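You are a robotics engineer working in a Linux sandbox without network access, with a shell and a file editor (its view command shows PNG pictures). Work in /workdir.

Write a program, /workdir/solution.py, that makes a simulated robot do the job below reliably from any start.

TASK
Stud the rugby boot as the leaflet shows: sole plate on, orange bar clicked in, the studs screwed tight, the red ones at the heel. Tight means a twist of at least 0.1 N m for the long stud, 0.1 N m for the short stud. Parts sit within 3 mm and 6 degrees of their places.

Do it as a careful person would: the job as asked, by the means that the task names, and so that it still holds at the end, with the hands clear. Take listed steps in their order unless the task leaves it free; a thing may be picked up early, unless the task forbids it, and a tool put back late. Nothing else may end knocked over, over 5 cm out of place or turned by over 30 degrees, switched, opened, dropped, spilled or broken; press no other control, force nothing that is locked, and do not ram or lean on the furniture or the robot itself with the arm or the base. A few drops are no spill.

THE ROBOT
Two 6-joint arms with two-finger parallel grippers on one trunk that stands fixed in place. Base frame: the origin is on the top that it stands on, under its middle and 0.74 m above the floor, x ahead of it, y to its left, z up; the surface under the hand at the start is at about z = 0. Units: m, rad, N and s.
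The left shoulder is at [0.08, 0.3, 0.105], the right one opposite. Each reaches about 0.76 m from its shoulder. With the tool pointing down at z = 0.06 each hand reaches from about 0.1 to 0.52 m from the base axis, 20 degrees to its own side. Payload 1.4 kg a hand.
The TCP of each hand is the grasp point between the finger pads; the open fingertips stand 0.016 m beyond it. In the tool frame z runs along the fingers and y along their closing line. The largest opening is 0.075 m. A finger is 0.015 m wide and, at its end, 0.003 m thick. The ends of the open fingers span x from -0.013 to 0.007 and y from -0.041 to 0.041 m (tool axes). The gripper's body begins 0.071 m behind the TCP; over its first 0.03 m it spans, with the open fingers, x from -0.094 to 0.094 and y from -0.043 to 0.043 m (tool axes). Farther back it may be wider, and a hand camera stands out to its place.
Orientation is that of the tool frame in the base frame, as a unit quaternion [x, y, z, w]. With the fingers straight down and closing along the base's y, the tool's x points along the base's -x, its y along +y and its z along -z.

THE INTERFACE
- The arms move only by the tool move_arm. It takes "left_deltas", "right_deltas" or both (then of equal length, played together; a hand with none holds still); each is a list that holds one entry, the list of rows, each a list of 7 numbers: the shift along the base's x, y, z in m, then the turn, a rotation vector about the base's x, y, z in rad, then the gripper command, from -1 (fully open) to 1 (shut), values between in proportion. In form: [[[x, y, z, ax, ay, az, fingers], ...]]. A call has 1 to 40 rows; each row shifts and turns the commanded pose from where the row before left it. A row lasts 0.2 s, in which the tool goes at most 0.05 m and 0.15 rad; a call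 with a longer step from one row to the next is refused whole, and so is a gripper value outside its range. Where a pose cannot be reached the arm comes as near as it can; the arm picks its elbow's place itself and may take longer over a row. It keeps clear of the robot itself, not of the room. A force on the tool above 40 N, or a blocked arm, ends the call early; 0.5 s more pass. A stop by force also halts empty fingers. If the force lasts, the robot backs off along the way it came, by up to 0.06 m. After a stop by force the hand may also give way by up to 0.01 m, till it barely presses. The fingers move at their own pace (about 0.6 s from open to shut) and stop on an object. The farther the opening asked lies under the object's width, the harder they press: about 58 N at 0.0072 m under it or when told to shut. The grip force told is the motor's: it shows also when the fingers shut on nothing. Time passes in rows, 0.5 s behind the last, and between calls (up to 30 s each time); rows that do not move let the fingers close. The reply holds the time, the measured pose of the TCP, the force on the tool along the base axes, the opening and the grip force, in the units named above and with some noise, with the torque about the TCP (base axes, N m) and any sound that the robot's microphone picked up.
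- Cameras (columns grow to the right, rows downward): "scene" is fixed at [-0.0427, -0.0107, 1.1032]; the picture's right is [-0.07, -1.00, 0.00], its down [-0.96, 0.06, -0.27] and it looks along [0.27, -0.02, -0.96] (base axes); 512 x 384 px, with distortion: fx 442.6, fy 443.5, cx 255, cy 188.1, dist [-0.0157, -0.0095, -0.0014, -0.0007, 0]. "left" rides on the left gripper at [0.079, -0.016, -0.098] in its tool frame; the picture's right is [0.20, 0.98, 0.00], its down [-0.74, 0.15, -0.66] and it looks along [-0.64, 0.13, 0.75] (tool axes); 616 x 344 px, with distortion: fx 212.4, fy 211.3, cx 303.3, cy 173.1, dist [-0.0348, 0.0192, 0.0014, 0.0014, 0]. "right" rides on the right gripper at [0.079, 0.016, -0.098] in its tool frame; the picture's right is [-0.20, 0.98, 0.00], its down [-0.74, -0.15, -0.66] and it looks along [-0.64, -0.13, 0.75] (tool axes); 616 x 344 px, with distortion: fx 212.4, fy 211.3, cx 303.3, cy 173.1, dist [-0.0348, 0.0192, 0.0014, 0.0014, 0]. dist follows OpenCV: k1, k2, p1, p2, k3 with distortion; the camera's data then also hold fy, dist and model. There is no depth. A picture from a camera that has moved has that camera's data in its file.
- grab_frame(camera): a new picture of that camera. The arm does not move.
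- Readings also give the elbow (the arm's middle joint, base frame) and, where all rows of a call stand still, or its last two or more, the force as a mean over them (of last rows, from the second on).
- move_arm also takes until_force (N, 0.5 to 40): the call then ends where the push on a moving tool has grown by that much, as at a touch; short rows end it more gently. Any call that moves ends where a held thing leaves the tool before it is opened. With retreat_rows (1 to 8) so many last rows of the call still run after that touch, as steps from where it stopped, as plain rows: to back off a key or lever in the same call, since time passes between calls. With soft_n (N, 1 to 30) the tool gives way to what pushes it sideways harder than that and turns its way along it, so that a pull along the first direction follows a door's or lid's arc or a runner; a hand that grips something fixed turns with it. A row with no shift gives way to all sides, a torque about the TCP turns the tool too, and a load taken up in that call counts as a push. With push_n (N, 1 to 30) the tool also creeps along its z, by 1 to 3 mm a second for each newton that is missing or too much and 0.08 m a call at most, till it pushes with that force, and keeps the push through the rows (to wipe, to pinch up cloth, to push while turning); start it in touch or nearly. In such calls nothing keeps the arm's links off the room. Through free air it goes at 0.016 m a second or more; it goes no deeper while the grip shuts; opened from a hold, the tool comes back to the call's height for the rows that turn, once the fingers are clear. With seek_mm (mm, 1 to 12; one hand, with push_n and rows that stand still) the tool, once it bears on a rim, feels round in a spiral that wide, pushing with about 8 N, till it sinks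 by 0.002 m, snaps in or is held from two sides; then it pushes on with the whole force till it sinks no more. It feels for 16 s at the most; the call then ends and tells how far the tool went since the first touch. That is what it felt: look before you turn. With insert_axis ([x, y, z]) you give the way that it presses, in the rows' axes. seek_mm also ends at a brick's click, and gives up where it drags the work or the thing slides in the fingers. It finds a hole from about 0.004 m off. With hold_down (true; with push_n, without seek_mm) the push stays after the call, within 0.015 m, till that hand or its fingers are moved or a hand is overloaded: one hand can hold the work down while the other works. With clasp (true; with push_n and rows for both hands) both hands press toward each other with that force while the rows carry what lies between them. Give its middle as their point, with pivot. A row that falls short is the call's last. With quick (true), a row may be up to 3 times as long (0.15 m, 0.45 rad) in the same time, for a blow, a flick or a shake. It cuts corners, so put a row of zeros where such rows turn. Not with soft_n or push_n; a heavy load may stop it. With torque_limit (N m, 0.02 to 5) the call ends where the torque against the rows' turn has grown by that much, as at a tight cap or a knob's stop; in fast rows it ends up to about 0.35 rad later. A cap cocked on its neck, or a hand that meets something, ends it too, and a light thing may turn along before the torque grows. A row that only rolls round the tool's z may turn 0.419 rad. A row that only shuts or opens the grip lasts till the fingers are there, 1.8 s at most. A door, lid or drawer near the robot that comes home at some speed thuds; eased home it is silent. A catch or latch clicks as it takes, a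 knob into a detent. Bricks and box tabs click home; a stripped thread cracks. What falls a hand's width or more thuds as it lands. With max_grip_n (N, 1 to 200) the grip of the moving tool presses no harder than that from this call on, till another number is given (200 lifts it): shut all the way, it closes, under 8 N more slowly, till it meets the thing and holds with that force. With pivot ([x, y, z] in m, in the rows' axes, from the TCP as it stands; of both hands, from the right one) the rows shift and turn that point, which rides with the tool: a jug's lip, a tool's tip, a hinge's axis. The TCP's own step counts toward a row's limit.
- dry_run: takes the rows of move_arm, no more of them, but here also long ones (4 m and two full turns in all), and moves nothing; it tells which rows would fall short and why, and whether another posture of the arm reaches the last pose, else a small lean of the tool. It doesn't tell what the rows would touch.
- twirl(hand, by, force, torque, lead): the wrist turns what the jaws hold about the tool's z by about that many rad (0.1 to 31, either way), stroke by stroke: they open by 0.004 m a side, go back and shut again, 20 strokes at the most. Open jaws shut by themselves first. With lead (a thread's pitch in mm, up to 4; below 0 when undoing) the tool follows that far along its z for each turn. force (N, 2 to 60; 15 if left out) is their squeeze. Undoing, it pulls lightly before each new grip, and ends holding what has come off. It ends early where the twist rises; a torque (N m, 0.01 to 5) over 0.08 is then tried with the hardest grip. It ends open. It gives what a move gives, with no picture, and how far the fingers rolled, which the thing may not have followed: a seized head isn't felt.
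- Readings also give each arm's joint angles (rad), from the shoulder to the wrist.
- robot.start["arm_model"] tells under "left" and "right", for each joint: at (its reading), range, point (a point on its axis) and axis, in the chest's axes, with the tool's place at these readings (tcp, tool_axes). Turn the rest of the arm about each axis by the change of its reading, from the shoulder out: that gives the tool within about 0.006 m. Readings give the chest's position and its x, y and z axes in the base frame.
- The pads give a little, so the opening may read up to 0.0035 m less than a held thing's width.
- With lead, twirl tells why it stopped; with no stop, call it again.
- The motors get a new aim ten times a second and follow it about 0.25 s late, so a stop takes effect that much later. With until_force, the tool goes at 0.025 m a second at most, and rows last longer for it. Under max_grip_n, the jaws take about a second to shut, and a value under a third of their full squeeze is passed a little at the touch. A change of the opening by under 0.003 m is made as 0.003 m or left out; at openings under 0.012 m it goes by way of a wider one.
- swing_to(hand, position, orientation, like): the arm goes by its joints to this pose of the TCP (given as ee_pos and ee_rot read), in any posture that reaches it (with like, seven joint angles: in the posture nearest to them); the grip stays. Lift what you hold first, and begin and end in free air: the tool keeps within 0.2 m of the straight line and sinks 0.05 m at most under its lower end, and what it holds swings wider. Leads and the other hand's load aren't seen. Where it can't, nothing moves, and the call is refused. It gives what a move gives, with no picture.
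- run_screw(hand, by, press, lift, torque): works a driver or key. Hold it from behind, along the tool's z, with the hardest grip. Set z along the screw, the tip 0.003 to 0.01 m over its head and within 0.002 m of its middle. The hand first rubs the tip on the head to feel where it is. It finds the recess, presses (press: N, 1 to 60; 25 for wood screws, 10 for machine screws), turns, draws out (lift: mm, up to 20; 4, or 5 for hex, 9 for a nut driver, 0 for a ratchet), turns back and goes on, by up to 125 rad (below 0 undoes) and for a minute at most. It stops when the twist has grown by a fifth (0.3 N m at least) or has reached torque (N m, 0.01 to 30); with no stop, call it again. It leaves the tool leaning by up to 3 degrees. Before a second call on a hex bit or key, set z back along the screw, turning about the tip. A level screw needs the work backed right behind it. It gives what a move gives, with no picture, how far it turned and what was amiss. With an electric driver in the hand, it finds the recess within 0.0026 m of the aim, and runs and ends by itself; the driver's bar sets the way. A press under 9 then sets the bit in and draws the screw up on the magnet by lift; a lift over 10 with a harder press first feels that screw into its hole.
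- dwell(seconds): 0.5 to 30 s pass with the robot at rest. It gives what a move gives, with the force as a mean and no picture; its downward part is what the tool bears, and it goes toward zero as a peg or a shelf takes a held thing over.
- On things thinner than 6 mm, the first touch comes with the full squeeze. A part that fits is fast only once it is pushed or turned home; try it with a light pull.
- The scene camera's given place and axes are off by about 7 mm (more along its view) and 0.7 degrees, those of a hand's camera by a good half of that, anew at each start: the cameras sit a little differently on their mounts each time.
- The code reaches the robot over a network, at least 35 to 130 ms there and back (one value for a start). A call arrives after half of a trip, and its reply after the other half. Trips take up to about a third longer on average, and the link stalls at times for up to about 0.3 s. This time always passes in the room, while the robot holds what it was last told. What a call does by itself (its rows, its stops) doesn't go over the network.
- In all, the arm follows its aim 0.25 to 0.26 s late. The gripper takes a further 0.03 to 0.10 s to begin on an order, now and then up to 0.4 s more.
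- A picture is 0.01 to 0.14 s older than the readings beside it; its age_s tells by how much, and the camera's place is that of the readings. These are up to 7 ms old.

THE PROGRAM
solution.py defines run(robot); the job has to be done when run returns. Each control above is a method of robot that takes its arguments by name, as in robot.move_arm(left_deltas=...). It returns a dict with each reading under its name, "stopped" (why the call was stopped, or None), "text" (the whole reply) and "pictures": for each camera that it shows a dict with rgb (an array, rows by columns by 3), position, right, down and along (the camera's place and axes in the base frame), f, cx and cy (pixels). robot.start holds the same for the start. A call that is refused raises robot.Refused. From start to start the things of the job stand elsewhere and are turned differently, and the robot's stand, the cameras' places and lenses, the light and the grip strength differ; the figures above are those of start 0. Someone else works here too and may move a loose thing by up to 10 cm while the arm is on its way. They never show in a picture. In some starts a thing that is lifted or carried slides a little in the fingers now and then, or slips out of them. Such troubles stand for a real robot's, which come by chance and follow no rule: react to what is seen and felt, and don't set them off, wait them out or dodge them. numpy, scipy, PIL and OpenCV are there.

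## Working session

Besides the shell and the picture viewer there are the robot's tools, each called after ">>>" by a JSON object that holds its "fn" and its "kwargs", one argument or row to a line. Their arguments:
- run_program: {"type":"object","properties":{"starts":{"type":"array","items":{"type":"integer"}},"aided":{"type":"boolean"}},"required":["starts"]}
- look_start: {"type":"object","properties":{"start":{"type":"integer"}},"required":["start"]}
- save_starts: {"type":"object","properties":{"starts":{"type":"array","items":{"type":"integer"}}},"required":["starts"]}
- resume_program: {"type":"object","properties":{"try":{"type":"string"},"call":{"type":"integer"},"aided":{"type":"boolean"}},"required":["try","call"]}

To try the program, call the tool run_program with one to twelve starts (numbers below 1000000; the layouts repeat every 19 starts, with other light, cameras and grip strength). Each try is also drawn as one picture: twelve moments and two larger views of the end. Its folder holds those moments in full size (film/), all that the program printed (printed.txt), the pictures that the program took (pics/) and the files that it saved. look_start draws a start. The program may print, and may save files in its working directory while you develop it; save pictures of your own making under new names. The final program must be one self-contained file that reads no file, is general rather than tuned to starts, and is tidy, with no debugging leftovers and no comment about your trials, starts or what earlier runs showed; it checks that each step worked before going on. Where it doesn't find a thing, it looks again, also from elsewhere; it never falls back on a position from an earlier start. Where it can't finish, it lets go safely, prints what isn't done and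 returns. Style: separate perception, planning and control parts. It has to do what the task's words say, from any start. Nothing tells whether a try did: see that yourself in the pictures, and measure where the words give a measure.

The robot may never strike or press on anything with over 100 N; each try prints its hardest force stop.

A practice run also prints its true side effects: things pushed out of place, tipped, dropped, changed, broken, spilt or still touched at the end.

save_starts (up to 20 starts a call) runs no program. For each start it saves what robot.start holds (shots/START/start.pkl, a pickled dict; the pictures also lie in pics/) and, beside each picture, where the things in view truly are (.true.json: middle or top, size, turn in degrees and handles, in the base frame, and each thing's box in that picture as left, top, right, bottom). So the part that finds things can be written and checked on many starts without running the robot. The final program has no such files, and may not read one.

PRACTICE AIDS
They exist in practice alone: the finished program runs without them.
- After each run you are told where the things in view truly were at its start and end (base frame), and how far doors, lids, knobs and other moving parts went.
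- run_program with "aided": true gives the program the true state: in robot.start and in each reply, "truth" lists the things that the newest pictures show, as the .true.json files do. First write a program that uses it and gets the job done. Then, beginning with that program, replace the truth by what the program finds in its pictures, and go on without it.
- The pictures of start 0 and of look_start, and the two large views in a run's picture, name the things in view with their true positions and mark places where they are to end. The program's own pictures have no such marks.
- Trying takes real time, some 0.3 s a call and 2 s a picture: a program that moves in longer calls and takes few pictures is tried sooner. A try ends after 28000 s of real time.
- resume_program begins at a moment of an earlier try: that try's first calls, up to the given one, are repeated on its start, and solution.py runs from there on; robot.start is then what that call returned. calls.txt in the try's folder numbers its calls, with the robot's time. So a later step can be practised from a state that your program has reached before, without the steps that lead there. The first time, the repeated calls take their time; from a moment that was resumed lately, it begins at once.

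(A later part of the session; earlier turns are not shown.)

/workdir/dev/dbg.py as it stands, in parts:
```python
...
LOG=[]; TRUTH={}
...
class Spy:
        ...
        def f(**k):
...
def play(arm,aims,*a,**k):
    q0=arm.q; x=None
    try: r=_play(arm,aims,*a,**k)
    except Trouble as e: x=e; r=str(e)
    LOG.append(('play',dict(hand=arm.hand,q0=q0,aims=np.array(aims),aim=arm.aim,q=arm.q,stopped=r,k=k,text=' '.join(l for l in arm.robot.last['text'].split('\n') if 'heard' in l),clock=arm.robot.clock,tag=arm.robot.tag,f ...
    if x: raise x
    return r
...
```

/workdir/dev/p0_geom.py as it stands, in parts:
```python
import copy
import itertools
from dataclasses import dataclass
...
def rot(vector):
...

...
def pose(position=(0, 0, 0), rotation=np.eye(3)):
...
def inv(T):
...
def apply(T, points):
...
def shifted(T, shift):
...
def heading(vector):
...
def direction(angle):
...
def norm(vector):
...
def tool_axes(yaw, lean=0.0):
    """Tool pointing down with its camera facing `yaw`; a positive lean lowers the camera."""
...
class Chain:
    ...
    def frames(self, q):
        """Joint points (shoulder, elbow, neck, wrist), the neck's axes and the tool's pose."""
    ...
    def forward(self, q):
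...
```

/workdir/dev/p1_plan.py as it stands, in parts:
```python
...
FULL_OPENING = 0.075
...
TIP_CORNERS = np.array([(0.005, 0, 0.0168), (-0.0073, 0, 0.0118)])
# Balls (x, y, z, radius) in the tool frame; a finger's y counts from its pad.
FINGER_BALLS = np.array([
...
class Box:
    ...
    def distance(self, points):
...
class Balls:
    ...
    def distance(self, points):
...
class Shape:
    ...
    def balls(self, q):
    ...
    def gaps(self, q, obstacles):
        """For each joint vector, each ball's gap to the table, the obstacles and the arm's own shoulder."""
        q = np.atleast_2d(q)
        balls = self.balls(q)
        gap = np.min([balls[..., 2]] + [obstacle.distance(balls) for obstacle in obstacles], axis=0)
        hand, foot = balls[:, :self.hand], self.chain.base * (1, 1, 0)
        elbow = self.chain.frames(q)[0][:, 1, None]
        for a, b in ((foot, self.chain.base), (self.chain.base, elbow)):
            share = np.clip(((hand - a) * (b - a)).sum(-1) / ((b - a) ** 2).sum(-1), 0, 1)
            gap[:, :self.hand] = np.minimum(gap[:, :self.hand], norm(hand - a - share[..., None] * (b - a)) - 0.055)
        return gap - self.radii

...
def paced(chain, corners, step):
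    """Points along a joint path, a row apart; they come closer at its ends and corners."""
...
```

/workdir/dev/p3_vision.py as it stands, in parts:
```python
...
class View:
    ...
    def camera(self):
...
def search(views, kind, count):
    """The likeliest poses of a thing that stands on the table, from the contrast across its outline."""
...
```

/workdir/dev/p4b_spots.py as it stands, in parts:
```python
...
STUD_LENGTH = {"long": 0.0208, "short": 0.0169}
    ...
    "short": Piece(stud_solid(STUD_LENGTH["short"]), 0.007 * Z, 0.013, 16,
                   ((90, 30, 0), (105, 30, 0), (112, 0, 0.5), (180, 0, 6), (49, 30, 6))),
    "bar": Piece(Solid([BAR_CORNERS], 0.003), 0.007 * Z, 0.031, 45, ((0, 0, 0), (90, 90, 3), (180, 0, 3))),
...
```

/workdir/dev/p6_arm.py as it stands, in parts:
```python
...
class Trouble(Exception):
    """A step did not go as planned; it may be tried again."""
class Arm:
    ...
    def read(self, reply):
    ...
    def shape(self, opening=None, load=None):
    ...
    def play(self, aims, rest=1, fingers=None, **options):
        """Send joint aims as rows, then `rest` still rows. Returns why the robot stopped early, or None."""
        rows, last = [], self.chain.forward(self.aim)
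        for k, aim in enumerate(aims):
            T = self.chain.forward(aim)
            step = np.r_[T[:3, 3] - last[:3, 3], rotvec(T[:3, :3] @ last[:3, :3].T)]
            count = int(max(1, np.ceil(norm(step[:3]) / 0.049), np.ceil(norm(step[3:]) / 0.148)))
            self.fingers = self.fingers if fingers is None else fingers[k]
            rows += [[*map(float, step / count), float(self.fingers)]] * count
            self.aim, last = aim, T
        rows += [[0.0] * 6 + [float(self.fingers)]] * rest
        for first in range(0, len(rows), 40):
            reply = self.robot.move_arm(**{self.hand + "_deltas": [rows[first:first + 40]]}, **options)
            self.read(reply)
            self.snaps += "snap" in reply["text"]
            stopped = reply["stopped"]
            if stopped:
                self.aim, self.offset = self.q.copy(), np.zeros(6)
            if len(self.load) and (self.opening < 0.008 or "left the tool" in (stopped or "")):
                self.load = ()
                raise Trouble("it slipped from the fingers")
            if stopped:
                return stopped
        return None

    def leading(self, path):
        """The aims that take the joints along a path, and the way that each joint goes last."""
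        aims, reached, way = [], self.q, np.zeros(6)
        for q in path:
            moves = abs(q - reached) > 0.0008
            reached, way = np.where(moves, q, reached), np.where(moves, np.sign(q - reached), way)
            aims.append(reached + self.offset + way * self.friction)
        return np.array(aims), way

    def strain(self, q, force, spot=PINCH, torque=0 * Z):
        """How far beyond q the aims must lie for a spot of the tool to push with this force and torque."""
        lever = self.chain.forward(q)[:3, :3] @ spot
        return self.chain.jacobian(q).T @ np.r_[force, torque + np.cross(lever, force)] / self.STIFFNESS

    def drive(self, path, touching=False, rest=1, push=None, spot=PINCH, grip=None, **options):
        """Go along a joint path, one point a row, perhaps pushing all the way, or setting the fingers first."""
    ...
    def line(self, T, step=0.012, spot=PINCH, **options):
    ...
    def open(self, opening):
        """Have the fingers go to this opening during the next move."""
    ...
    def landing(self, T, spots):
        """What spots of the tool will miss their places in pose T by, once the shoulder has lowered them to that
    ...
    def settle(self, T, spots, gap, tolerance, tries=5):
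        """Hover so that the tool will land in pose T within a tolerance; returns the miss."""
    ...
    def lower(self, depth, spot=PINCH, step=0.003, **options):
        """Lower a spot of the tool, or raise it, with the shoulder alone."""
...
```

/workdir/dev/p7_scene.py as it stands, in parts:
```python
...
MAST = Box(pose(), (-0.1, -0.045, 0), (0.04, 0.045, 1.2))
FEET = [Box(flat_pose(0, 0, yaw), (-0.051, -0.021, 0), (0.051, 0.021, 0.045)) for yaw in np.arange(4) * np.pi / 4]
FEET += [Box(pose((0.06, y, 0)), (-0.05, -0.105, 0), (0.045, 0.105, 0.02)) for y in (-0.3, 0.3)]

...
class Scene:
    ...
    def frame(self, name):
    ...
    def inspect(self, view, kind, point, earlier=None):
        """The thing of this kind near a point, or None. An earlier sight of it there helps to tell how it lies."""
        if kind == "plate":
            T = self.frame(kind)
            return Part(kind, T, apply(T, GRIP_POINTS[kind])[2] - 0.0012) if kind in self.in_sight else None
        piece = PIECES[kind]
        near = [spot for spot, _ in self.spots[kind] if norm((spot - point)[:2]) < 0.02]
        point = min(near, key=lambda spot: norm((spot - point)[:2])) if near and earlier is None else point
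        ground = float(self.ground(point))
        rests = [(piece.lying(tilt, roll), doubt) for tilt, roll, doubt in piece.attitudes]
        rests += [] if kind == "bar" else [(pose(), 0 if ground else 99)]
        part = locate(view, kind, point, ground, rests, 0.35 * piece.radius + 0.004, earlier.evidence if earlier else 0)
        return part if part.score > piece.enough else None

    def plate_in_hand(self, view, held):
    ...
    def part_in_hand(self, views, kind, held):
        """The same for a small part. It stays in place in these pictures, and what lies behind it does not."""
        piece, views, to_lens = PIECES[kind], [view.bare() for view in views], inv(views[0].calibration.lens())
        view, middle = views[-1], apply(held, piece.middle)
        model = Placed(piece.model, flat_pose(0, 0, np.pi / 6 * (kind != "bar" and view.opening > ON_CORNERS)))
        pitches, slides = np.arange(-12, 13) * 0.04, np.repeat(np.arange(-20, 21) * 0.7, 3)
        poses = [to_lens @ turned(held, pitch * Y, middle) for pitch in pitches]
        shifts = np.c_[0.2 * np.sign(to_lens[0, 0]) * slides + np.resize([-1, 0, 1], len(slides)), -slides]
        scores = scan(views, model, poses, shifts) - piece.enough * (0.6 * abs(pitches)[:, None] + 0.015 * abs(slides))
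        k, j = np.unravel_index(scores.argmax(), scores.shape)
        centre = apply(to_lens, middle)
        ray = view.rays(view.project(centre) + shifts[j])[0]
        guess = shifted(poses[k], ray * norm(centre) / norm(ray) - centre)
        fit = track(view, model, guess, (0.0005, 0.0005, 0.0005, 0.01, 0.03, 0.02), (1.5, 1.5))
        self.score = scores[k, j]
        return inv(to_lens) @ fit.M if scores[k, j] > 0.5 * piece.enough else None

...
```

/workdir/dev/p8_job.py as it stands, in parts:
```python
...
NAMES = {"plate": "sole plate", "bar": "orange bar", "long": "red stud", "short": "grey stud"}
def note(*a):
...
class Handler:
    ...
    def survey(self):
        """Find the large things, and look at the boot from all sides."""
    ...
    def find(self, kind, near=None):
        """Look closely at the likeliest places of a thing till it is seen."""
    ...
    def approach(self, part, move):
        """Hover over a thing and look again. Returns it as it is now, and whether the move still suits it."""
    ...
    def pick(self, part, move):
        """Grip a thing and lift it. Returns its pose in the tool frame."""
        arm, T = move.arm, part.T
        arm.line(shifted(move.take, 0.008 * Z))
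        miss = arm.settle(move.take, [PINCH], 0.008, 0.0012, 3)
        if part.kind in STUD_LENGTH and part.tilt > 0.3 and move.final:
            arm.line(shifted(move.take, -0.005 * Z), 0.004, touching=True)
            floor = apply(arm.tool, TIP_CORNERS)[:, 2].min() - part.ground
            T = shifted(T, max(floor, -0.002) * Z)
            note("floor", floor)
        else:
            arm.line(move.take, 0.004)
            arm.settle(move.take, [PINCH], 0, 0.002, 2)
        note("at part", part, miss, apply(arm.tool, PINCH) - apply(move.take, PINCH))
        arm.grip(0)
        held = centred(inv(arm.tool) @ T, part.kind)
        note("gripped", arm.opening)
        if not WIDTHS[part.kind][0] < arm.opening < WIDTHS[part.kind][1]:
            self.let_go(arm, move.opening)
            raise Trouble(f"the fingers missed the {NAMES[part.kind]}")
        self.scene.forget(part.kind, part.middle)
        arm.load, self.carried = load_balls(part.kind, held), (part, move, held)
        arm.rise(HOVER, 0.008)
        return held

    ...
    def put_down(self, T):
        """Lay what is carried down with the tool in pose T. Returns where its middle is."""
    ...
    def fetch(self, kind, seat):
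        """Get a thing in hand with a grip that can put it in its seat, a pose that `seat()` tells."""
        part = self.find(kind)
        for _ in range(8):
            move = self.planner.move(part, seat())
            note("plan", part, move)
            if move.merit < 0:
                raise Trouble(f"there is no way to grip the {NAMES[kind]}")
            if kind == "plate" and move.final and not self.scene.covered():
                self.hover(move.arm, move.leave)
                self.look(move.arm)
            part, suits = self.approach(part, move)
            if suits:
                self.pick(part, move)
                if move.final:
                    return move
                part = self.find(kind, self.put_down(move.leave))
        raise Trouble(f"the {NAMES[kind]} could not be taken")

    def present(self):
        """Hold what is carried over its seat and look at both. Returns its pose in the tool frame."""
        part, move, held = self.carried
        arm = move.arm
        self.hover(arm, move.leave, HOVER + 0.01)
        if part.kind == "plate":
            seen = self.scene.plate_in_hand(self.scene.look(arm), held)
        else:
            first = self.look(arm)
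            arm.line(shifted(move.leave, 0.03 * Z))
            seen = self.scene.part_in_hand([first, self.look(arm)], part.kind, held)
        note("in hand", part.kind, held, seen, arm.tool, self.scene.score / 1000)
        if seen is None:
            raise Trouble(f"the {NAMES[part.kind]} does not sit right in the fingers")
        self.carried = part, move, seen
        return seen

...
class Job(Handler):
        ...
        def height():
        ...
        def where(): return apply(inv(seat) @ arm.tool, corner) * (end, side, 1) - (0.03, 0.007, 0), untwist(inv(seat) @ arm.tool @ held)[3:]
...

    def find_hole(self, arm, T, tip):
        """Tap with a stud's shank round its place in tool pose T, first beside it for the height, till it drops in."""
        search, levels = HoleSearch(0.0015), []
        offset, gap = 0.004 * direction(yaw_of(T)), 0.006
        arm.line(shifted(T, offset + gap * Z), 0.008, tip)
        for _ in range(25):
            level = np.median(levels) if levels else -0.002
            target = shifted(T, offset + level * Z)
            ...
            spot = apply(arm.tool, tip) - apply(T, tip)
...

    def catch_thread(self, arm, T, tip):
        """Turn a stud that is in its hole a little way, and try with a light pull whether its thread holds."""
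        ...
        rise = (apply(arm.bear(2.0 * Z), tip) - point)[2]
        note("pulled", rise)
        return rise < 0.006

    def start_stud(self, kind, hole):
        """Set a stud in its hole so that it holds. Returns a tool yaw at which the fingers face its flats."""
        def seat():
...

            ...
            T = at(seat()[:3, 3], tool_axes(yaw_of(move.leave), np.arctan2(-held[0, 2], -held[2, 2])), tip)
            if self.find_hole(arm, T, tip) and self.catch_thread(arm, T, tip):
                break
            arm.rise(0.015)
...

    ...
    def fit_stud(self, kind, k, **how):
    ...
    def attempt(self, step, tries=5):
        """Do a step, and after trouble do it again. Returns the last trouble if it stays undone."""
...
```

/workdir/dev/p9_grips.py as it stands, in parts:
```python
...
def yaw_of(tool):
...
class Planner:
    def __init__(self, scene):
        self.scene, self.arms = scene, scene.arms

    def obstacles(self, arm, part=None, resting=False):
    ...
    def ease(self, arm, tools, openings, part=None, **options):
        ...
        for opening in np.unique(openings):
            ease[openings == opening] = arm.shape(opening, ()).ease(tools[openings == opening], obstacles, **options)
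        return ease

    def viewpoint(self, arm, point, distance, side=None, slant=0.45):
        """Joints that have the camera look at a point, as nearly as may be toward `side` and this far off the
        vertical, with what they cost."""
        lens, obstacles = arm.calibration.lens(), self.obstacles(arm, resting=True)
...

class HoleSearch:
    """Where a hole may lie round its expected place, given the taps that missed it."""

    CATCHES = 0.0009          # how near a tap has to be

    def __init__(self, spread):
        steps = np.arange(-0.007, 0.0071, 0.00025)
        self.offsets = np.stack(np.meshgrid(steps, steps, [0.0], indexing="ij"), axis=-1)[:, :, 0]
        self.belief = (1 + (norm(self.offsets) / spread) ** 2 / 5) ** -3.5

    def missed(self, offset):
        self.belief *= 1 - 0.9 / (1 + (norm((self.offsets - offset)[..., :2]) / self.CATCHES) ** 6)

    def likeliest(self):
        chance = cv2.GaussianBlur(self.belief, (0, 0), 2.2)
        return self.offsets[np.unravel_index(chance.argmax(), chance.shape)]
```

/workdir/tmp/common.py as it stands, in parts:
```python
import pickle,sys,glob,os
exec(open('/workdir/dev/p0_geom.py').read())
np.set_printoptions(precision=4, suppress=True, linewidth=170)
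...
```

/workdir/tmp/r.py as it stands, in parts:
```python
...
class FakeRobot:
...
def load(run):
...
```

```bash
cd /workdir; cat > tmp/w1.py <<'E'
exec(open('/workdir/tmp/r.py').read())
o=pickle.load(open('runs/031_start4/dry.pkl','rb')); job=Job(FakeRobot(load('031_start4')[0][1])); arm=job.arms[0]
arm.calibration.values=0*arm.calibration.values; shape=arm.shape(FULL_OPENING,())
import re
print(arm.chain.base,arm.chain.shoulder)
Q=np.array([q for q,p,r in o]); bad=np.array([bool(re.search(r'\b25\b',r['text'].split('(')[0])) for q,p,r in o])
short=np.array([float(re.search(r'short by ([\d.]+)',r['text']).group(1)) if b and 'row 25:' in r['text'] else np.nan for b,(q,p,r) in zip(bad,o)])
B=shape.balls(Q)[:,:shape.hand]; rad=shape.radii[:shape.hand]
def seg(a,b):
    s=np.clip(((B-a)*(b-a)).sum(-1)/((b-a)**2).sum(-1),0,1); return (norm(B-a-s[...,None]*(b-a))-rad)
base=arm.chain.base; el=arm.chain.frames(Q)[0][:,1,None]; sh=arm.chain.frames(Q)[0][:,0,None]
D={'foot':seg(base*(1,1,0),base),'upper':seg(base,el),'sh':norm(B-sh)-rad,'mast':MAST.distance(B)-rad,'feet':np.min([f.distance(B) for f in FEET[:4]],0)-rad,'plates':np.min([f.distance(B) for f in FEET[4:]],0)-rad}
cur=np.minimum(np.minimum(D['foot'],D['upper'])-0.055,np.minimum(D['mast'],np.minimum(D['feet'],D['plates'])))
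print('bad',bad.sum())
for lo in np.arange(-0.02,0.06,0.005):
    m=(cur.min(1)>lo)&(cur.min(1)<=lo+0.005); print('%.3f'%lo,m.sum(),bad[m].sum())
for i in np.flatnonzero(bad&(cur.min(1)>0.0))[:45]:
    print(Q[i].round(2),short[i],{k:(int(v[i].min()*1000),int(v[i].argmin())) for k,v in D.items() if v[i].min()<(0.09 if k in('foot','upper','sh') else 0.04)})
pickle.dump((Q,bad,B,rad,D),open('tmp/dry.pkl','wb'))
E
python tmp/w1.py
```

```text
[0.0601 0.2999 0.1051] 0.020000999975001255
bad 124
-0.020 26 17
-0.015 26 21
-0.010 36 26
-0.005 29 19
0.000 36 15
0.005 31 11
0.010 34 7
0.015 28 2
0.020 39 6
0.025 36 0
0.030 37 0
0.035 25 0
0.040 26 0
0.045 33 0
0.050 31 0
0.055 14 0
[-0.97 -0.57  2.48  1.23  0.04  1.82] 0.012 {'foot': (68, 10), 'upper': (68, 10), 'sh': (48, 10), 'mast': (28, 28), 'plates': (23, 0)}
[-2.01 -0.49  2.44  1.25 -0.15 -1.93] 0.013 {'foot': (76, 24), 'upper': (76, 24), 'sh': (57, 24), 'mast': (24, 48), 'plates': (23, 14)}
[ 1.08 -0.55  2.63  1.02 -0.12  1.92] nan {'foot': (60, 11), 'upper': (65, 11), 'sh': (47, 11), 'plates': (33, 8)}
[ 1.49 -0.63  2.6   1.1  -0.3   1.79] 0.018 {'foot': (56, 11), 'upper': (58, 11), 'sh': (38, 11)}
[-1.31 -0.37  2.68  0.77  0.39 -1.72] nan {'foot': (89, 25), 'plates': (8, 25)}
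[-1.06  0.02  2.26  1.3  -0.16  0.32] 0.012 {'foot': (87, 0), 'upper': (87, 28), 'sh': (82, 5), 'plates': (24, 1)}
[-2.09 -0.94  2.9   0.79  0.8   1.05] nan {'foot': (64, 44), 'upper': (64, 44), 'sh': (46, 44), 'plates': (4, 7)}
[-1.49 -0.48  2.77  0.71  0.43 -1.89] nan {'foot': (74, 25), 'sh': (81, 44), 'mast': (25, 48), 'plates': (2, 25)}
[ 0.35 -0.51  2.62  1.02 -0.04 -1.26] nan {'foot': (67, 23), 'upper': (77, 23), 'sh': (59, 40), 'plates': (19, 19)}
[ 0.79 -0.33  2.25  1.49 -0.09  0.31] 0.008 {'foot': (61, 0), 'upper': (62, 0), 'sh': (42, 0)}
[ 2.08 -0.68  2.4   1.36 -0.25  1.83] 0.007 {'foot': (58, 11), 'upper': (58, 11), 'sh': (43, 11)}
[-0.35 -0.87  2.86  1.01  0.94  1.39] nan {'foot': (55, 44), 'upper': (55, 44), 'sh': (38, 44), 'plates': (12, 28)}
[ 0.41 -0.83  2.73  0.48  0.07  0.07] nan {'foot': (58, 28), 'upper': (64, 28), 'sh': (47, 28)}
[ 1.37 -0.4   2.56  1.01 -0.13  1.38] 0.009 {'foot': (86, 13), 'sh': (71, 13), 'plates': (11, 4)}
[-0.9  -0.57  2.66  1.07 -0.5   1.54] 0.019 {'foot': (58, 11), 'upper': (67, 11), 'sh': (50, 11), 'plates': (31, 4)}
[ 1.14 -0.58  2.73  0.88  0.24 -2.01] nan {'foot': (57, 25), 'upper': (73, 25), 'sh': (57, 31), 'plates': (7, 22)}
[ 0.71 -0.63  2.71  0.89 -0.6  -1.28] nan {'foot': (80, 40), 'upper': (84, 40), 'sh': (66, 40), 'plates': (17, 28)}
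[-1.95 -0.41  2.51  1.08 -0.23 -1.78] 0.013 {'foot': (88, 27), 'upper': (89, 27), 'sh': (70, 27), 'mast': (8, 48), 'plates': (1, 15)}
[-1.45 -0.56  2.48  1.21 -0.03 -1.19] 0.024 {'foot': (63, 23), 'upper': (63, 23), 'sh': (44, 23), 'mast': (29, 48), 'plates': (22, 14)}
[ 1.76 -0.54  2.46  1.19  0.2   1.41] 0.021 {'foot': (76, 9), 'upper': (76, 9), 'sh': (56, 9), 'plates': (22, 0)}
[ 1.21 -0.47  2.48  1.2  -0.13  1.06] 0.005 {'foot': (66, 9), 'upper': (66, 9), 'sh': (47, 9), 'plates': (31, 1)}
[ 1.25 -0.32  2.39  1.18  0.08 -0.63] 0.021 {'foot': (86, 23), 'upper': (77, 28), 'sh': (66, 23), 'plates': (23, 14)}
[-1.06 -0.5   2.63  0.95 -0.66 -1.47] nan {'sh': (76, 40), 'mast': (36, 11), 'plates': (13, 19)}
[ 2.54 -0.57  2.8   0.91 -0.91 -1.57] nan {'foot': (73, 40), 'upper': (79, 44), 'sh': (60, 44), 'plates': (2, 21)}
[-0.28 -0.4   2.28  1.47  0.17 -0.66] 0.004 {'foot': (60, 19), 'upper': (60, 19), 'sh': (42, 19)}
[ 1.84 -0.45  2.54  0.98 -0.32 -1.34] nan {'sh': (81, 23), 'plates': (8, 16)}
[-1.29 -0.48  2.45  1.29 -0.43 -1.84] nan {'foot': (72, 27), 'upper': (72, 27), 'sh': (54, 27), 'plates': (21, 14)}
[ 1.16 -0.56  2.73  0.83 -0.34  1.97] 0.011 {'foot': (67, 11), 'upper': (83, 11), 'sh': (66, 33), 'plates': (21, 11)}
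[-0.07 -1.09  2.71  0.55  0.25  0.17] nan {'foot': (62, 28), 'upper': (63, 28), 'sh': (45, 28)}
[-1.23 -0.32  2.39  1.16 -0.1   0.88] 0.02 {'sh': (72, 9), 'plates': (23, 0)}
[ 0.97 -0.53  2.69  0.97  0.32 -1.61] nan {'foot': (64, 25), 'upper': (77, 25), 'sh': (61, 25), 'plates': (6, 18)}
[ 1.36 -0.13  2.29  1.23 -0.07  0.27] 0.01 {'upper': (78, 28), 'plates': (24, 0)}
[-1.2  -0.41  2.48  1.2  -0.21  1.01] nan {'foot': (68, 9), 'upper': (68, 9), 'sh': (51, 9), 'plates': (24, 0)}
[ 0.32 -0.37  2.53  1.24 -0.33  0.89] 0.021 {'foot': (55, 9), 'upper': (55, 9), 'sh': (41, 13), 'plates': (30, 0)}
[-2.27  0.1   2.41  1.    0.43 -0.81] nan {'mast': (6, 48), 'feet': (22, 13), 'plates': (9, 26)}
[ 0.28 -0.59  2.6   1.1   0.19  1.44] 0.022 {'foot': (62, 9), 'upper': (66, 13), 'sh': (48, 13), 'plates': (31, 3)}
[ 1.24 -0.61  2.82  0.77 -0.41  1.98] nan {'foot': (58, 11), 'upper': (84, 33), 'sh': (65, 44), 'plates': (3, 11)}
[-1.21 -0.39  2.44  1.23  0.08 -0.56] nan {'foot': (67, 23), 'upper': (59, 28), 'sh': (47, 23), 'plates': (23, 14)}
[-0.56 -0.58  2.65  1.07 -0.1  -1.46] 0.023 {'foot': (58, 27), 'upper': (64, 27), 'sh': (47, 27), 'plates': (19, 18)}
[-0.73 -0.69  2.83  0.28 -0.14 -0.16] nan {'foot': (58, 28), 'upper': (81, 28), 'sh': (67, 28), 'plates': (4, 28)}
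[ 0.37 -0.76  2.72  0.97  0.34  0.98] nan {'foot': (60, 42), 'upper': (62, 42), 'sh': (44, 42), 'plates': (9, 5)}
```

```bash
cd /workdir; cat > tmp/w2.py <<'E'
exec(open('/workdir/tmp/r.py').read())
Q,bad,B,rad,D=pickle.load(open('tmp/dry.pkl','rb'))
from scipy.optimize import differential_evolution
names=list(D); M=np.array([D[k].min(1) for k in names]).T
def loss(g): z=np.clip(g/0.002,-30,30); p=1/(1+np.exp(z)); return (np.where(bad,2*(1-p),p)).sum()
r=differential_evolution(lambda x: loss((M-x).min(1)),[(0.03,0.1)]*3+[(-0.01,0.04)]*3,seed=0,tol=1e-4,maxiter=150)
g=(M-r.x).min(1); print(dict(zip(names,r.x.round(3))),r.fun,'missed',(bad&(g>0)).sum(),np.sort(g[bad])[-8:].round(3),'false',(~bad&(g<0)).sum(),np.sort(g[~bad])[:8].round(3))
def model(x):
    b=Box(pose((0.06,0.3,0)),(-x[0],-x[2],0),(x[1],x[2],x[3]))
    return np.c_[(b.distance(B)-rad).min(1),M[:,:5]-x[4:]].min(1)
r=differential_evolution(lambda x: loss(model(x)),[(0.03,0.1),(0.03,0.1),(0.08,0.14),(0.01,0.08)]+[(0.03,0.1)]*3+[(-0.01,0.04)]*2,seed=0,tol=1e-3,maxiter=60,popsize=10)
g=model(r.x); print(r.x.round(3),r.fun,'missed',(bad&(g>0)).sum(),np.sort(g[bad])[-8:].round(3),'false',(~bad&(g<0)).sum(),np.sort(g[~bad])[:8].round(3))
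for i in np.argsort(-np.where(bad,g,-1))[:6]: print(Q[i].round(2),g[i].round(3),{k:(int(v[i].min()*1000),int(v[i].argmin())) for k,v in D.items()})
E
python tmp/w2.py
```

```text
{'foot': np.float64(0.067), 'upper': np.float64(0.056), 'sh': np.float64(0.052), 'mast': np.float64(-0.01), 'feet': np.float64(-0.0), 'plates': np.float64(0.012)} 68.27462794769319 missed 13 [0.003 0.005 0.006 0.006 0.012 0.012 0.013 0.013] false 40 [-0.013 -0.012 -0.01  -0.009 -0.009 -0.009 -0.009 -0.009]
[ 0.035  0.037  0.109  0.053  0.066  0.055  0.039 -0.01  -0.   ] 35.924036039564996 missed 2 [-0.003 -0.003 -0.003 -0.002 -0.001 -0.001  0.     0.002] false 24 [-0.009 -0.008 -0.008 -0.008 -0.008 -0.008 -0.008 -0.007]
[ 0.35 -0.51  2.62  1.02 -0.04 -1.26] 0.002 {'foot': (67, 23), 'upper': (77, 23), 'sh': (59, 40), 'mast': (256, 25), 'feet': (264, 25), 'plates': (19, 19)}
[ 1.21 -0.47  2.48  1.2  -0.13  1.06] 0.0 {'foot': (66, 9), 'upper': (66, 9), 'sh': (47, 9), 'mast': (309, 9), 'feet': (313, 9), 'plates': (31, 1)}
[-1.49  0.37  1.84  1.06  0.2  -0.99] -0.001 {'foot': (251, 23), 'upper': (212, 28), 'sh': (233, 23), 'mast': (-10, 25), 'feet': (10, 25), 'plates': (104, 11)}
[-1.06  0.02  2.26  1.3  -0.16  0.32] -0.001 {'foot': (87, 0), 'upper': (87, 28), 'sh': (82, 5), 'mast': (68, 27), 'feet': (87, 27), 'plates': (24, 1)}
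[-1.45  0.05  2.26  0.02 -0.41 -0.37] -0.002 {'foot': (246, 28), 'upper': (194, 49), 'sh': (230, 28), 'mast': (-11, 37), 'feet': (19, 19), 'plates': (76, 0)}
[ 0.63 -0.23  2.46  1.04  0.06 -0.46] -0.003 {'foot': (63, 28), 'upper': (54, 28), 'sh': (52, 28), 'mast': (305, 28), 'feet': (318, 23), 'plates': (33, 14)}
```

```bash
cd /workdir; python - <<'E'
import pickle,numpy as np
np.set_printoptions(precision=3,suppress=True,linewidth=170)
L=pickle.load(open('/workdir/runs/030_start4/log.pkl','rb'))
for k,e in L:
    if k=='play' and e['hand']=='left' and 88<e['clock']<131: print(e['clock'],len(e['aims']),e['aim']-e['q'],e['offset'])
for run in ('030_start0','030_start10','030_start3'):
    L=pickle.load(open(f'/workdir/runs/{run}/log.pkl','rb'))
    R=np.array([abs(e['aim']-e['q']).max() for k,e in L if k=='play' and len(e['aims'])>8 and not e['k']]); print(run,np.percentile(R,[50,90,99,100]))
    for h in ('left','right'): print([ (e['friction'],e['offset']) for k,e in L if k=='play' and e['hand']==h][-1])
E
```

```text
92.3 28 [-0.006  0.022 -0.023 -0.008 -0.017 -0.01 ] [-0.002 -0.001  0.002 -0.002  0.002  0.003]
97.0 17 [ 0.011 -0.003  0.019  0.012  0.009 -0.001] [-0.002  0.002 -0.001 -0.002  0.     0.003]
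98.2 4 [ 0.02   0.028  0.094 -0.07  -0.013 -0.038] [ 0.001  0.006 -0.     0.003 -0.002 -0.002]
99.2 1 [ 0.024  0.039  0.047 -0.06  -0.006 -0.028] [ 0.005  0.009  0.005 -0.002 -0.001 -0.007]
100.2 1 [ 0.008  0.038  0.066 -0.076  0.01  -0.023] [ 0.009  0.014  0.005 -0.007 -0.001 -0.01 ]
101.2 1 [ 0.011  0.018  0.078 -0.087  0.001  0.001] [ 0.009  0.016  0.01  -0.012 -0.001 -0.01 ]
102.7 5 [ 0.024 -0.006  0.132 -0.114 -0.016 -0.037] [ 0.009  0.016  0.015 -0.018 -0.001 -0.011]
103.7 1 [ 0.016  0.011  0.095 -0.111 -0.008 -0.028] [ 0.01   0.015  0.021 -0.023 -0.002 -0.015]
104.7 1 [ 0.01  -0.005  0.115 -0.124 -0.001 -0.004] [ 0.01   0.01   0.021 -0.023 -0.002 -0.014]
105.9 0 [ 0.01  -0.005  0.115 -0.124 -0.002 -0.011] [ 0.01   0.011  0.026 -0.028 -0.002 -0.016]
107.1 0 [ 0.018 -0.005  0.114 -0.124 -0.004 -0.014] [ 0.01   0.011  0.026 -0.028 -0.002 -0.016]
108.8 5 [ 0.023 -0.03   0.104 -0.093 -0.004 -0.021] [ 0.01   0.011  0.026 -0.028 -0.002 -0.016]
109.8 0 [ 0.023 -0.03   0.104 -0.095 -0.004 -0.021] [ 0.01   0.006  0.031 -0.033 -0.002 -0.016]
111.4 4 [ 0.017 -0.038  0.122 -0.09  -0.002 -0.018] [ 0.01   0.006  0.031 -0.033 -0.002 -0.016]
114.0 8 [ 0.05  -0.101  0.193 -0.1   -0.051 -0.044] [ 0.01   0.     0.036 -0.039 -0.002 -0.016]
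117.0 10 [ 0.014 -0.028  0.153 -0.107 -0.015 -0.034] [ 0.015 -0.005  0.042 -0.044 -0.008 -0.021]
121.3 15 [-0.005 -0.072  0.231 -0.167 -0.026 -0.009] [ 0.02  -0.01   0.047 -0.049 -0.004 -0.019]
125.9 17 [ 0.019 -0.024  0.125 -0.116  0.002 -0.006] [ 0.015 -0.015  0.052 -0.054 -0.007 -0.014]
127.8 4 [ 0.013  0.009  0.138 -0.115 -0.014 -0.038] [ 0.011 -0.014  0.057 -0.06  -0.009 -0.016]
128.8 1 [ 0.016  0.01   0.1   -0.108  0.002 -0.024] [ 0.016 -0.01   0.063 -0.065 -0.006 -0.02 ]
129.7 1 [ 0.014  0.019  0.12  -0.127 -0.005 -0.005] [ 0.016 -0.008  0.063 -0.065 -0.007 -0.02 ]
130.7 1 [ 0.015  0.018  0.13  -0.138 -0.007 -0.036] [ 0.016 -0.004  0.068 -0.07  -0.007 -0.019]
030_start0 [0.022 0.029 0.063 0.073]
(array([0.006, 0.02 , 0.021, 0.017, 0.016, 0.019]), array([-0.002, -0.   , -0.001,  0.001,  0.   ,  0.001]))
(array([0.007, 0.013, 0.011, 0.014, 0.017, 0.011]), array([ 0.004, -0.009,  0.009, -0.006, -0.003,  0.   ]))
030_start10 [0.023 0.036 0.054 0.055]
(array([0.004, 0.018, 0.009, 0.01 , 0.013, 0.011]), array([-0.   ,  0.002, -0.009,  0.001, -0.003,  0.002]))
(array([0.006, 0.014, 0.019, 0.017, 0.014, 0.014]), array([ 0.007,  0.007, -0.011,  0.003, -0.004, -0.003]))
030_start3 [0.021 0.035 0.048 0.058]
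(array([0.006, 0.017, 0.012, 0.021, 0.016, 0.009]), array([ 0.003, -0.   , -0.003, -0.013, -0.009, -0.022]))
(array([0.003, 0.025, 0.021, 0.02 , 0.012, 0.009]), array([ 0.003,  0.006, -0.016,  0.007,  0.004,  0.002]))
```

```bash
cd /workdir; cat > dev/y5.py <<'E'
def work(robot):
    job=Job(robot); arm=job.arms[0]
    def say(t):
        r=robot.last; print(t,'|',r['stopped'],'|',[l for l in r['text'].split('\n') if not l.startswith(('left_','right_','chest','clock'))],(arm.aim-arm.q).round(3))
    arm.drive(paced(arm.chain,[arm.q,np.array([ 0.229,-0.621,2.3,0.9,0.038,0.174])],0.035)); say('free')
    for how in ('swing','force','none'):
        arm.play(np.linspace(arm.aim,[0.243,-0.558,2.66,0.58,0.005,0.142],8)); say('guard')
        arm.play(np.linspace(arm.aim,[0.229,-0.621,2.3,0.9,0.038,0.174],8)); say('back')
        if how=='swing':
            T=arm.chain.forward(arm.q); r=robot.swing_to(hand='left',position=T[:3,3].tolist(),orientation=Rotation.from_matrix(T[:3,:3]).as_quat().tolist(),like=robot.last['left_joint angles']); arm.aim=arm.q; arm.read(r); say('swing')
        if how=='force':
            arm.play([arm.aim-(0,0.02,0,0,0,0)],until_force=0.5); say('force')
        for s in (1,-1,1,-1): arm.play(np.linspace(arm.aim,arm.aim+s*0.06,3)); print((arm.aim-arm.q).round(3))
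E
./mk dev/y5.py
```

```text
(no output)
```

>>> {"fn": "run_program", "kwargs": {
  "starts": [4],
  "aided": true
}}

```text
start 4: the program ran to its end; ended at 34 s after 21 calls; force stops 0; side effects: none; picture: runs/032_start4/film.png
truly, at the start (base frame, m): sole plate middle [0.294, 0.353, 0.015], turned 16.0 degrees; torsion bar middle [0.201, 0.112, 0.007], turned 24.0 degrees; long stud middle [0.347, -0.228, 0.022], turned -90.0 degrees; long stud middle [0.41, -0.414, 0.009], turned 54.0 degrees; short stud middle [0.25, -0.149, 0.009], turned 37.0 degrees; short stud middle [0.14, -0.212, 0.009], turned 21.0 degrees; short stud middle [0.456, -0.229, 0.009], turned 16.0 degrees; short stud middle [0.459, -0.348, 0.009], turned -174.0 degrees; stud holder middle [0.32, -0.28, 0.008], turned -90.0 degrees; sole plate rest middle [0.293, 0.357, 0.006], turned 16.0 degrees; leaflet middle [0.619, -0.067, 0.133], turned -82.0 degrees
truly, at the end (base frame, m): sole plate middle [0.294, 0.353, 0.015], turned 16.0 degrees; torsion bar middle [0.201, 0.112, 0.007], turned 24.0 degrees; long stud middle [0.347, -0.228, 0.022], turned -90.0 degrees; long stud middle [0.41, -0.414, 0.009], turned 54.0 degrees; short stud middle [0.25, -0.149, 0.009], turned 37.0 degrees; short stud middle [0.14, -0.212, 0.009], turned 21.0 degrees; short stud middle [0.456, -0.229, 0.009], turned 16.0 degrees; short stud middle [0.459, -0.348, 0.009], turned -174.0 degrees; sole plate rest middle [0.293, 0.357, 0.006], turned 16.0 degrees; stud holder middle [0.32, -0.28, 0.008], turned -90.0 degrees; leaflet middle [0.619, -0.067, 0.133], turned -82.0 degrees
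free | None | ["left joints allow a turn about the tool's z of: [2.443, -2.094]"] [ 0.006 -0.012  0.024 -0.02   0.011  0.011]
guard | None | ["left hand out of reach, approached as far as the arm can: row 7 (row 7: the arm would meet the robot's body; short by 0.006 m and 0.0 rad)", "left joints allow a turn about the tool's z of: [0.0, -2.094]"] [ 0.009  0.018  0.085 -0.047 -0.014 -0.031]
back | None | ["left joints allow a turn about the tool's z of: [2.443, -2.094]"] [-0.001 -0.019  0.056 -0.022  0.008  0.001]
swing | None | [] [ 0.002 -0.002  0.    -0.001 -0.001  0.002]
[ 0.012  0.008  0.009  0.013  0.005 -0.001]
[-0.009 -0.003 -0.018 -0.013 -0.007 -0.009]
[0.009 0.003 0.009 0.019 0.011 0.008]
[-0.015 -0.012 -0.016 -0.007 -0.006 -0.   ]
guard | None | ["left hand out of reach, approached as far as the arm can: row 8 (row 8: the arm would meet the robot's body; short by 0.015 m and 0.017 rad)", "left joints allow a turn about the tool's z of: [0.0, -2.094]"] [-0.     0.007  0.075 -0.031 -0.009 -0.022]
back | None | ["left joints allow a turn about the tool's z of: [2.443, -2.094]"] [ 0.007 -0.024  0.049 -0.018 -0.    -0.004]
force | stopped in row 2 (left hand): the force on the tool changed by as much as was asked; the commanded pose now lies on the row's line, as far along as the tool got | ["left joints allow a turn about the tool's z of: [2.443, -2.094]", "stopped in row 2 (left hand): the force on the tool changed by as much as was asked; the commanded pose now lies on the row's line, as far along as the tool got"] [0. 0. 0. 0. 0. 0.]
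[ 0.009 -0.003  0.015  0.011  0.015  0.008]
[-0.002 -0.014 -0.007 -0.019 -0.012 -0.014]
[0.009 0.004 0.01  0.006 0.011 0.011]
[ 0.014 -0.009 -0.015 -0.018 -0.019 -0.028]
guard | None | ["left hand out of reach, approached as far as the arm can: row 8 (row 8: the arm would meet the robot's body; short by 0.012 m and 0.017 rad)", "left joints allow a turn about the tool's z of: [0.0, -2.094]"] [ 0.011 -0.012  0.066 -0.022 -0.016 -0.026]
back | None | ["left joints allow a turn about the tool's z of: [2.443, -2.094]"] [ 0.    -0.035  0.032 -0.003  0.012  0.005]
[ 0.013 -0.022  0.056 -0.003  0.006  0.004]
[-0.008 -0.033  0.033 -0.027 -0.014 -0.013]
[ 0.001 -0.018  0.063 -0.012  0.013  0.016]
[-0.007 -0.033  0.036 -0.034 -0.014 -0.013]
```

```bash
cd /workdir
python - <<'E'
def sub(f,a,b,n=1):
    s=open(f).read(); assert a in s,(f,a); open(f,'w').write(s.replace(a,b,n))
f='dev/p6_arm.py'
s=open(f).read(); i=s.index('            self.snaps += '); j=s.index('    def leading(')
s=s[:i]+'''            self.snaps += "snap" in reply["text"]
            stopped = reply["stopped"]
            if "out of reach" in reply["text"]:
                if norm(self.chain.forward(self.q)[:3, 3] - last[:3, 3]) > 0.01 or first + 40 < len(rows):
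                    stopped = stopped or "the arm does not reach there"
                self.halt(reply)
            elif stopped:
                self.aim, self.offset = self.q.copy(), np.zeros(6)
            if len(self.load) and (self.opening < 0.008 or "left the tool" in (stopped or "")):
                self.load = ()
                raise Trouble("it slipped from the fingers")
            if stopped:
                return stopped
        return None

    def halt(self, reply):
        """Make the pose that the arm has its aim, after the robot has changed that aim by itself."""
        T = self.chain.forward(self.q)
        self.aim, self.offset = self.q.copy(), np.zeros(6)
        with contextlib.suppress(self.robot.Refused):
            self.read(self.robot.swing_to(hand=self.hand, position=T[:3, 3].tolist(), like=reply[self.hand + "_joint angles"],
                                          orientation=Rotation.from_matrix(T[:3, :3]).as_quat().tolist()))

'''+s[j:]
open(f,'w').write(s)
sub('dev/p0_geom.py','import copy\n','import contextlib\nimport copy\n')
sub('dev/p1_plan.py','''        for a, b in ((foot, self.chain.base), (self.chain.base, elbow)):''','''        for a, b, radius in ((foot, self.chain.base, 0.066), (self.chain.base, elbow, 0.055)):''')
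sub('dev/p1_plan.py','(b - a)) - 0.055)','(b - a)) - radius)')
sub('dev/p1_plan.py','''# Balls (x, y, z, radius) in''','''TIP_HEEL = np.array([-0.012, 0, 0.013])     # what meets the table first when the tool leans back
# Balls (x, y, z, radius) in''')
sub('dev/p7_scene.py','''FEET += [Box(pose((0.06, y, 0)), (-0.05, -0.105, 0), (0.045, 0.105, 0.02)) for y in (-0.3, 0.3)]''',
'''FEET += [Box(pose((0.06, y, 0)), (-x, -0.108, 0), (x, 0.108, z)) for y in (-0.3, 0.3) for x, z in ((0.046, 0.02), (0.037, 0.053))]''')
sub('dev/p7_scene.py','''        return part if part.score > piece.enough else None
''','''        if earlier is None:
            return part if part.score > piece.enough else None
        sight = part.middle - view.camera[:3, 3]
        ahead, trust = direction(heading(sight)), 1 / (1 + (0.5 * norm(sight[:2]) / sight[2]) ** 2)
        part.T = shifted(part.T, (1 - trust) * ((earlier.middle - part.middle) @ ahead) * ahead)
        return part if part.score > 0.65 * piece.enough else None
''')
sub('dev/p7_scene.py','An earlier sight of it there helps to tell how it lies."""','An earlier sight of it helps to tell how it lies,\n        and how far off it is when the camera is low."""')
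sub('dev/p7_scene.py','''        return inv(to_lens) @ fit.M if scores[k, j] > 0.5 * piece.enough else None''','''        return inv(to_lens) @ fit.M if scores[k, j] > 0.35 * piece.enough else held''')
sub('dev/p7_scene.py','''"""The same for a small part. It stays in place in these pictures, and what lies behind it does not."""''','''"""A small part's pose in the tool frame. It keeps its place in these pictures, and what lies behind it does not."""''')
sub('dev/p4b_spots.py','((90, 30, 0), (105, 30, 0), (112, 0, 0.5)','((90, 30, 0), (105, 30, 1.5), (112, 0, 1.5)')
f='dev/p9_grips.py'
s=open(f).read(); i=s.index('class HoleSearch')
s=s[:i]+'''class HoleSearch:
    """Where a hole may lie round its expected place, given the taps that missed it. Its place is least sure
    in the direction in which the camera looks."""

    CATCHES = 0.0011          # how near a tap has to be

    def __init__(self, yaw):
        steps = np.arange(-0.009, 0.0091, 0.00025)
        self.offsets = np.stack(np.meshgrid(steps, steps, [0.0], indexing="ij"), axis=-1)[:, :, 0]
        self.belief = (1 + norm(self.offsets @ rot(yaw * Z) / (0.002, 0.001, 1)) ** 2 / 5) ** -3.5

    def missed(self, offset, surely):
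        self.belief *= 1 - surely / (1 + (norm((self.offsets - offset)[..., :2]) / self.CATCHES) ** 6)

    def likeliest(self):
        chance = cv2.GaussianBlur(self.belief, (0, 0), 2.5)
        return self.offsets[np.unravel_index(chance.argmax(), chance.shape)]
'''
open(f,'w').write(s)
sub(f,'''        self.scene, self.arms = scene, scene.arms
''','''        self.scene, self.arms, self.failed = scene, scene.arms, []
''')
sub(f,'''obstacles, **options)
        return ease
''','''obstacles, **options)
        for move in self.failed:
            apart = norm((tools - move.take)[..., :3, 3]) / 0.04 + norm((tools - move.take)[..., :3, 2]) / 0.3
            ease *= 1 - 0.6 * np.exp(-apart ** 2) * (move.arm is arm)
        return ease
''')
f='dev/p8_job.py'
sub(f,'''        if part.kind in STUD_LENGTH and part.tilt > 0.3 and move.final:
            arm.line(shifted(move.take, -0.005 * Z), 0.004, touching=True)
            floor = apply(arm.tool, TIP_CORNERS)[:, 2].min() - part.ground
            T = shifted(T, max(floor, -0.002) * Z)
''','''        if part.kind in STUD_LENGTH and part.tilt > 0.3 and move.take[2, 0] > 0.2:
            arm.line(shifted(move.take, -0.004 * Z), 0.004, touching=True)
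            floor = apply(arm.tool, [TIP_HEEL, *TIP_CORNERS])[:, 2].min() - part.ground
            T = shifted(T, np.clip(floor, -0.004, 0.004) * Z)
''')
sub(f,'''            part, suits = self.approach(part, move)
            if suits:
                self.pick(part, move)
                if move.final:
                    return move
                part = self.find(kind, self.put_down(move.leave))
''','''            try:
                part, suits = self.approach(part, move)
                if not suits:
                    continue
                self.pick(part, move)
            except Trouble:
                self.planner.failed.append(move)
                raise
            if move.final:
                return move
            part = self.find(kind, self.put_down(move.leave))
''')
s=open(f).read(); i=s.index('    def find_hole('); j=s.index('    def catch_thread(')
s=s[:i]+'''    def taps(self, arm, T, tip):
        """Tap with a stud's shank round its place in tool pose T, first beside it for the height. Yields where it drops in."""
        search, levels, skids = HoleSearch(yaw_of(T)), [], [0 * Z]
        offset, gap = 0.0045 * direction(yaw_of(T) + np.pi / 2), 0.006
        arm.line(shifted(T, offset + gap * Z), 0.008, tip)
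        for _ in range(20):
            target = shifted(T, offset - np.mean(skids, axis=0) + (np.median(levels[:3]) if levels else -0.001) * Z)
            arm.settle(target, [tip], gap, 0.0005 if levels else 0.001, 2)
            aim = arm.landing(target, [tip])[0][0] + apply(target, tip) - apply(T, tip)
            arm.lower((apply(arm.tool, tip) - apply(target, tip))[2] + 0.004, tip)
            spot = apply(arm.tool, tip) - apply(T, tip)
            note("tap", offset[:2], aim[:2], spot, arm.q - arm.aim)
            if levels and spot[2] < np.median(levels[-5:]) - 0.001:
                yield
            levels.append(spot[2])
            skids.append(0.5 * (spot - aim) * (1, 1, 0))
            for place, surely in ((spot, 0.8), ((spot + aim) / 2, 0.6), (offset, 0.3)):
                search.missed(place, surely)
            offset, gap = search.likeliest(), 0.003
            arm.lower(-gap, tip)

'''+s[j:]
s=s.replace("            if self.find_hole(arm, T, tip) and self.catch_thread(arm, T, tip):\n","            if any(self.catch_thread(arm, T, tip) for _ in self.taps(arm, T, tip)):\n")
s=s.replace('''        note("pulled", rise)
        return rise < 0.006
''','''        note("pulled", rise)
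        if rise > 0.005:
            arm.line(shifted(start, 0.008 * Z), spot=tip)
        return rise <= 0.005
''')
s=s.replace('''            raise Trouble(f"the {NAMES[part.kind]} does not sit right in the fingers")
        self.carried''','''            raise Trouble("the sole plate does not sit right in the fingers")
        self.carried''')
open(f,'w').write(s)
sub('dev/dbg.py',"if 'heard' in l)","if 'heard' in l or 'reach' in l or 'stopped' in l)")
E
cat > dev/y4.py <<'E'
def work(robot):
    job=Job(robot); robot.tag='survey'; job.survey()
    if job.attempt(job.fit_plate,4): return
    job.attempt(job.fit_bar,3)
    for k in range(6):
        job.attempt(lambda: job.fit_stud('long' if k<2 else 'short',k,strokes=2),3)
        pickle.dump(LOG,open('log.pkl','wb'))
E
./mk dev/y4.py; cat tmp/u1.py; python - <<'E'
exec(open('/workdir/tmp/r.py').read())
print(tool_axes(0,-0.5)[2,0], tool_axes(0,0.5)[2,0])
E
```

```text
exec(open('/workdir/tmp/r.py').read())
NAME={'long':'long stud','short':'short stud','bar':'torsion bar'}; KN={v:k for k,v in NAME.items()}
def world(n):
    d=dataset(n); st=pickle.load(open(f'/workdir/shots/{n}/start.pkl','rb')); job=Job(FakeRobot(st)); sc=job.scene
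    for k,T in d['things0'].items(): sc.things[k]=Thing(k,T,[1]*6)
    sc.fixtures['rest']=[Box(sc.frame('plate'),*PLATE_REST)]
    for a in job.arms: a.q=a.rest
    tr={}
    for x in d['views']:
        if x['tag']=='survey':
            for t in x['truth']: tr[(t['name'],round(t['centre'][0],2),round(t['centre'][1],2))]=t
    parts=[]
    for t in tr.values():
        k=KN.get(t['name'])
        if not k: continue
        c=np.array(t['centre']); yaw=np.radians(t['yaw'])
        if k=='bar': P=Part(k,flat_pose(*c[:2],yaw),0)
        elif t['tilt']<10: P=Part(k,flat_pose(*c[:2],yaw,0.015),0.015)
        else: P=Part(k,flat_pose(*c[:2],yaw)@PIECES[k].lying(t['tilt'],30),0)
        parts.append(P)
    return job,sorted(parts,key=lambda p:['bar','long','short'].index(p.kind))
def lean(T): return np.degrees(np.arctan2(-T[2,0],-T[2,2]))
def explain(pl,m,P):
    out=f"{P.kind} yawoff {np.degrees(wrap(heading(np.cross(m.take[:3,1],Z))-heading(P.T[:,0 if P.kind in GRIP_POINTS else 2]))):.0f} roll {m.take[2,1]:.2f}"
    for T in (m.take,m.leave):
        q=m.arm.motors(np.array([T,shifted(T,0.04*Z)])); sh=m.arm.shape(m.opening,()); obs=pl.obstacles(m.arm,P,True); sl=m.arm.chain.slack(q).min()
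        out+=f' | slack {sl:.2f}'
        if sl>-0.5:
            g=sh.gaps(q,obs); r=(g/sh.margins); i,k=np.unravel_index(r.argmin(),r.shape); b=sh.balls(q)[i,k]; d=[o.distance(b[None])[0]-sh.radii[k] for o in obs]
            out+=f' gap {g[i,k]*1000:.1f} ball {k}'+(str(sh.tool[k,:3].round(3)) if k<len(sh.tool) else '')+(f' obs {np.argmin(d)}/{len(d)}' if min(d)<g[i,k]+1e-6 else ' self/table')
    return out
if __name__=='__main__':
  for n in map(int,sys.argv[1:]):
    job,parts=world(n); sc=job.scene; pl=Planner(sc); B=sc.frame('boot'); line=f'{n:2d} '; h=0; why=[]; t0=time.time()
    for i,P in enumerate([Part('plate',sc.frame('plate'),0.012)]+parts):
        sc.spots={k:[(p.middle*(1,1,0)+(p.ground+0.012)*Z,1) for p in parts[max(i-1,0):] if p.kind==k] for k in PIECES}
        seat=B if P.kind=='plate' else B@pose(SLOT-0.007*Z) if P.kind=='bar' else B@pose(HOLES[min(h,5)])
        m=pl.move(P,seat); line+=f"|{P.kind[0]}{np.degrees(P.tilt):.0f} {m.arm.hand[0].upper()}{m.merit:.1f} {lean(m.take):.0f}>"+(f"{lean(m.leave):.0f}" if m.final else 'ST')
        if m.merit<0.25: why.append(explain(pl,m,P))
        if P.kind=='plate': sc.things['plate'].T=B
        elif P.kind=='bar': sc.fixtures['fittings'].append(Box(seat,(-0.03,-0.007,0),(0.03,0.007,0.014)))
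        else:
            se=max(pl.stroke(a,seat[:3,3])[2] for a in job.arms); line+=' s%.1f'%se if se<1.4 else ''
            sc.fixtures['fittings'].append(Box(seat,(-0.009,-0.009,0),(0.009,0.009,STUD_LENGTH[P.kind]))); h+=1
    print(line,'%.0fs'%(time.time()-t0),*['\n      '+w for w in why])
0.479425538604203 -0.479425538604203
```

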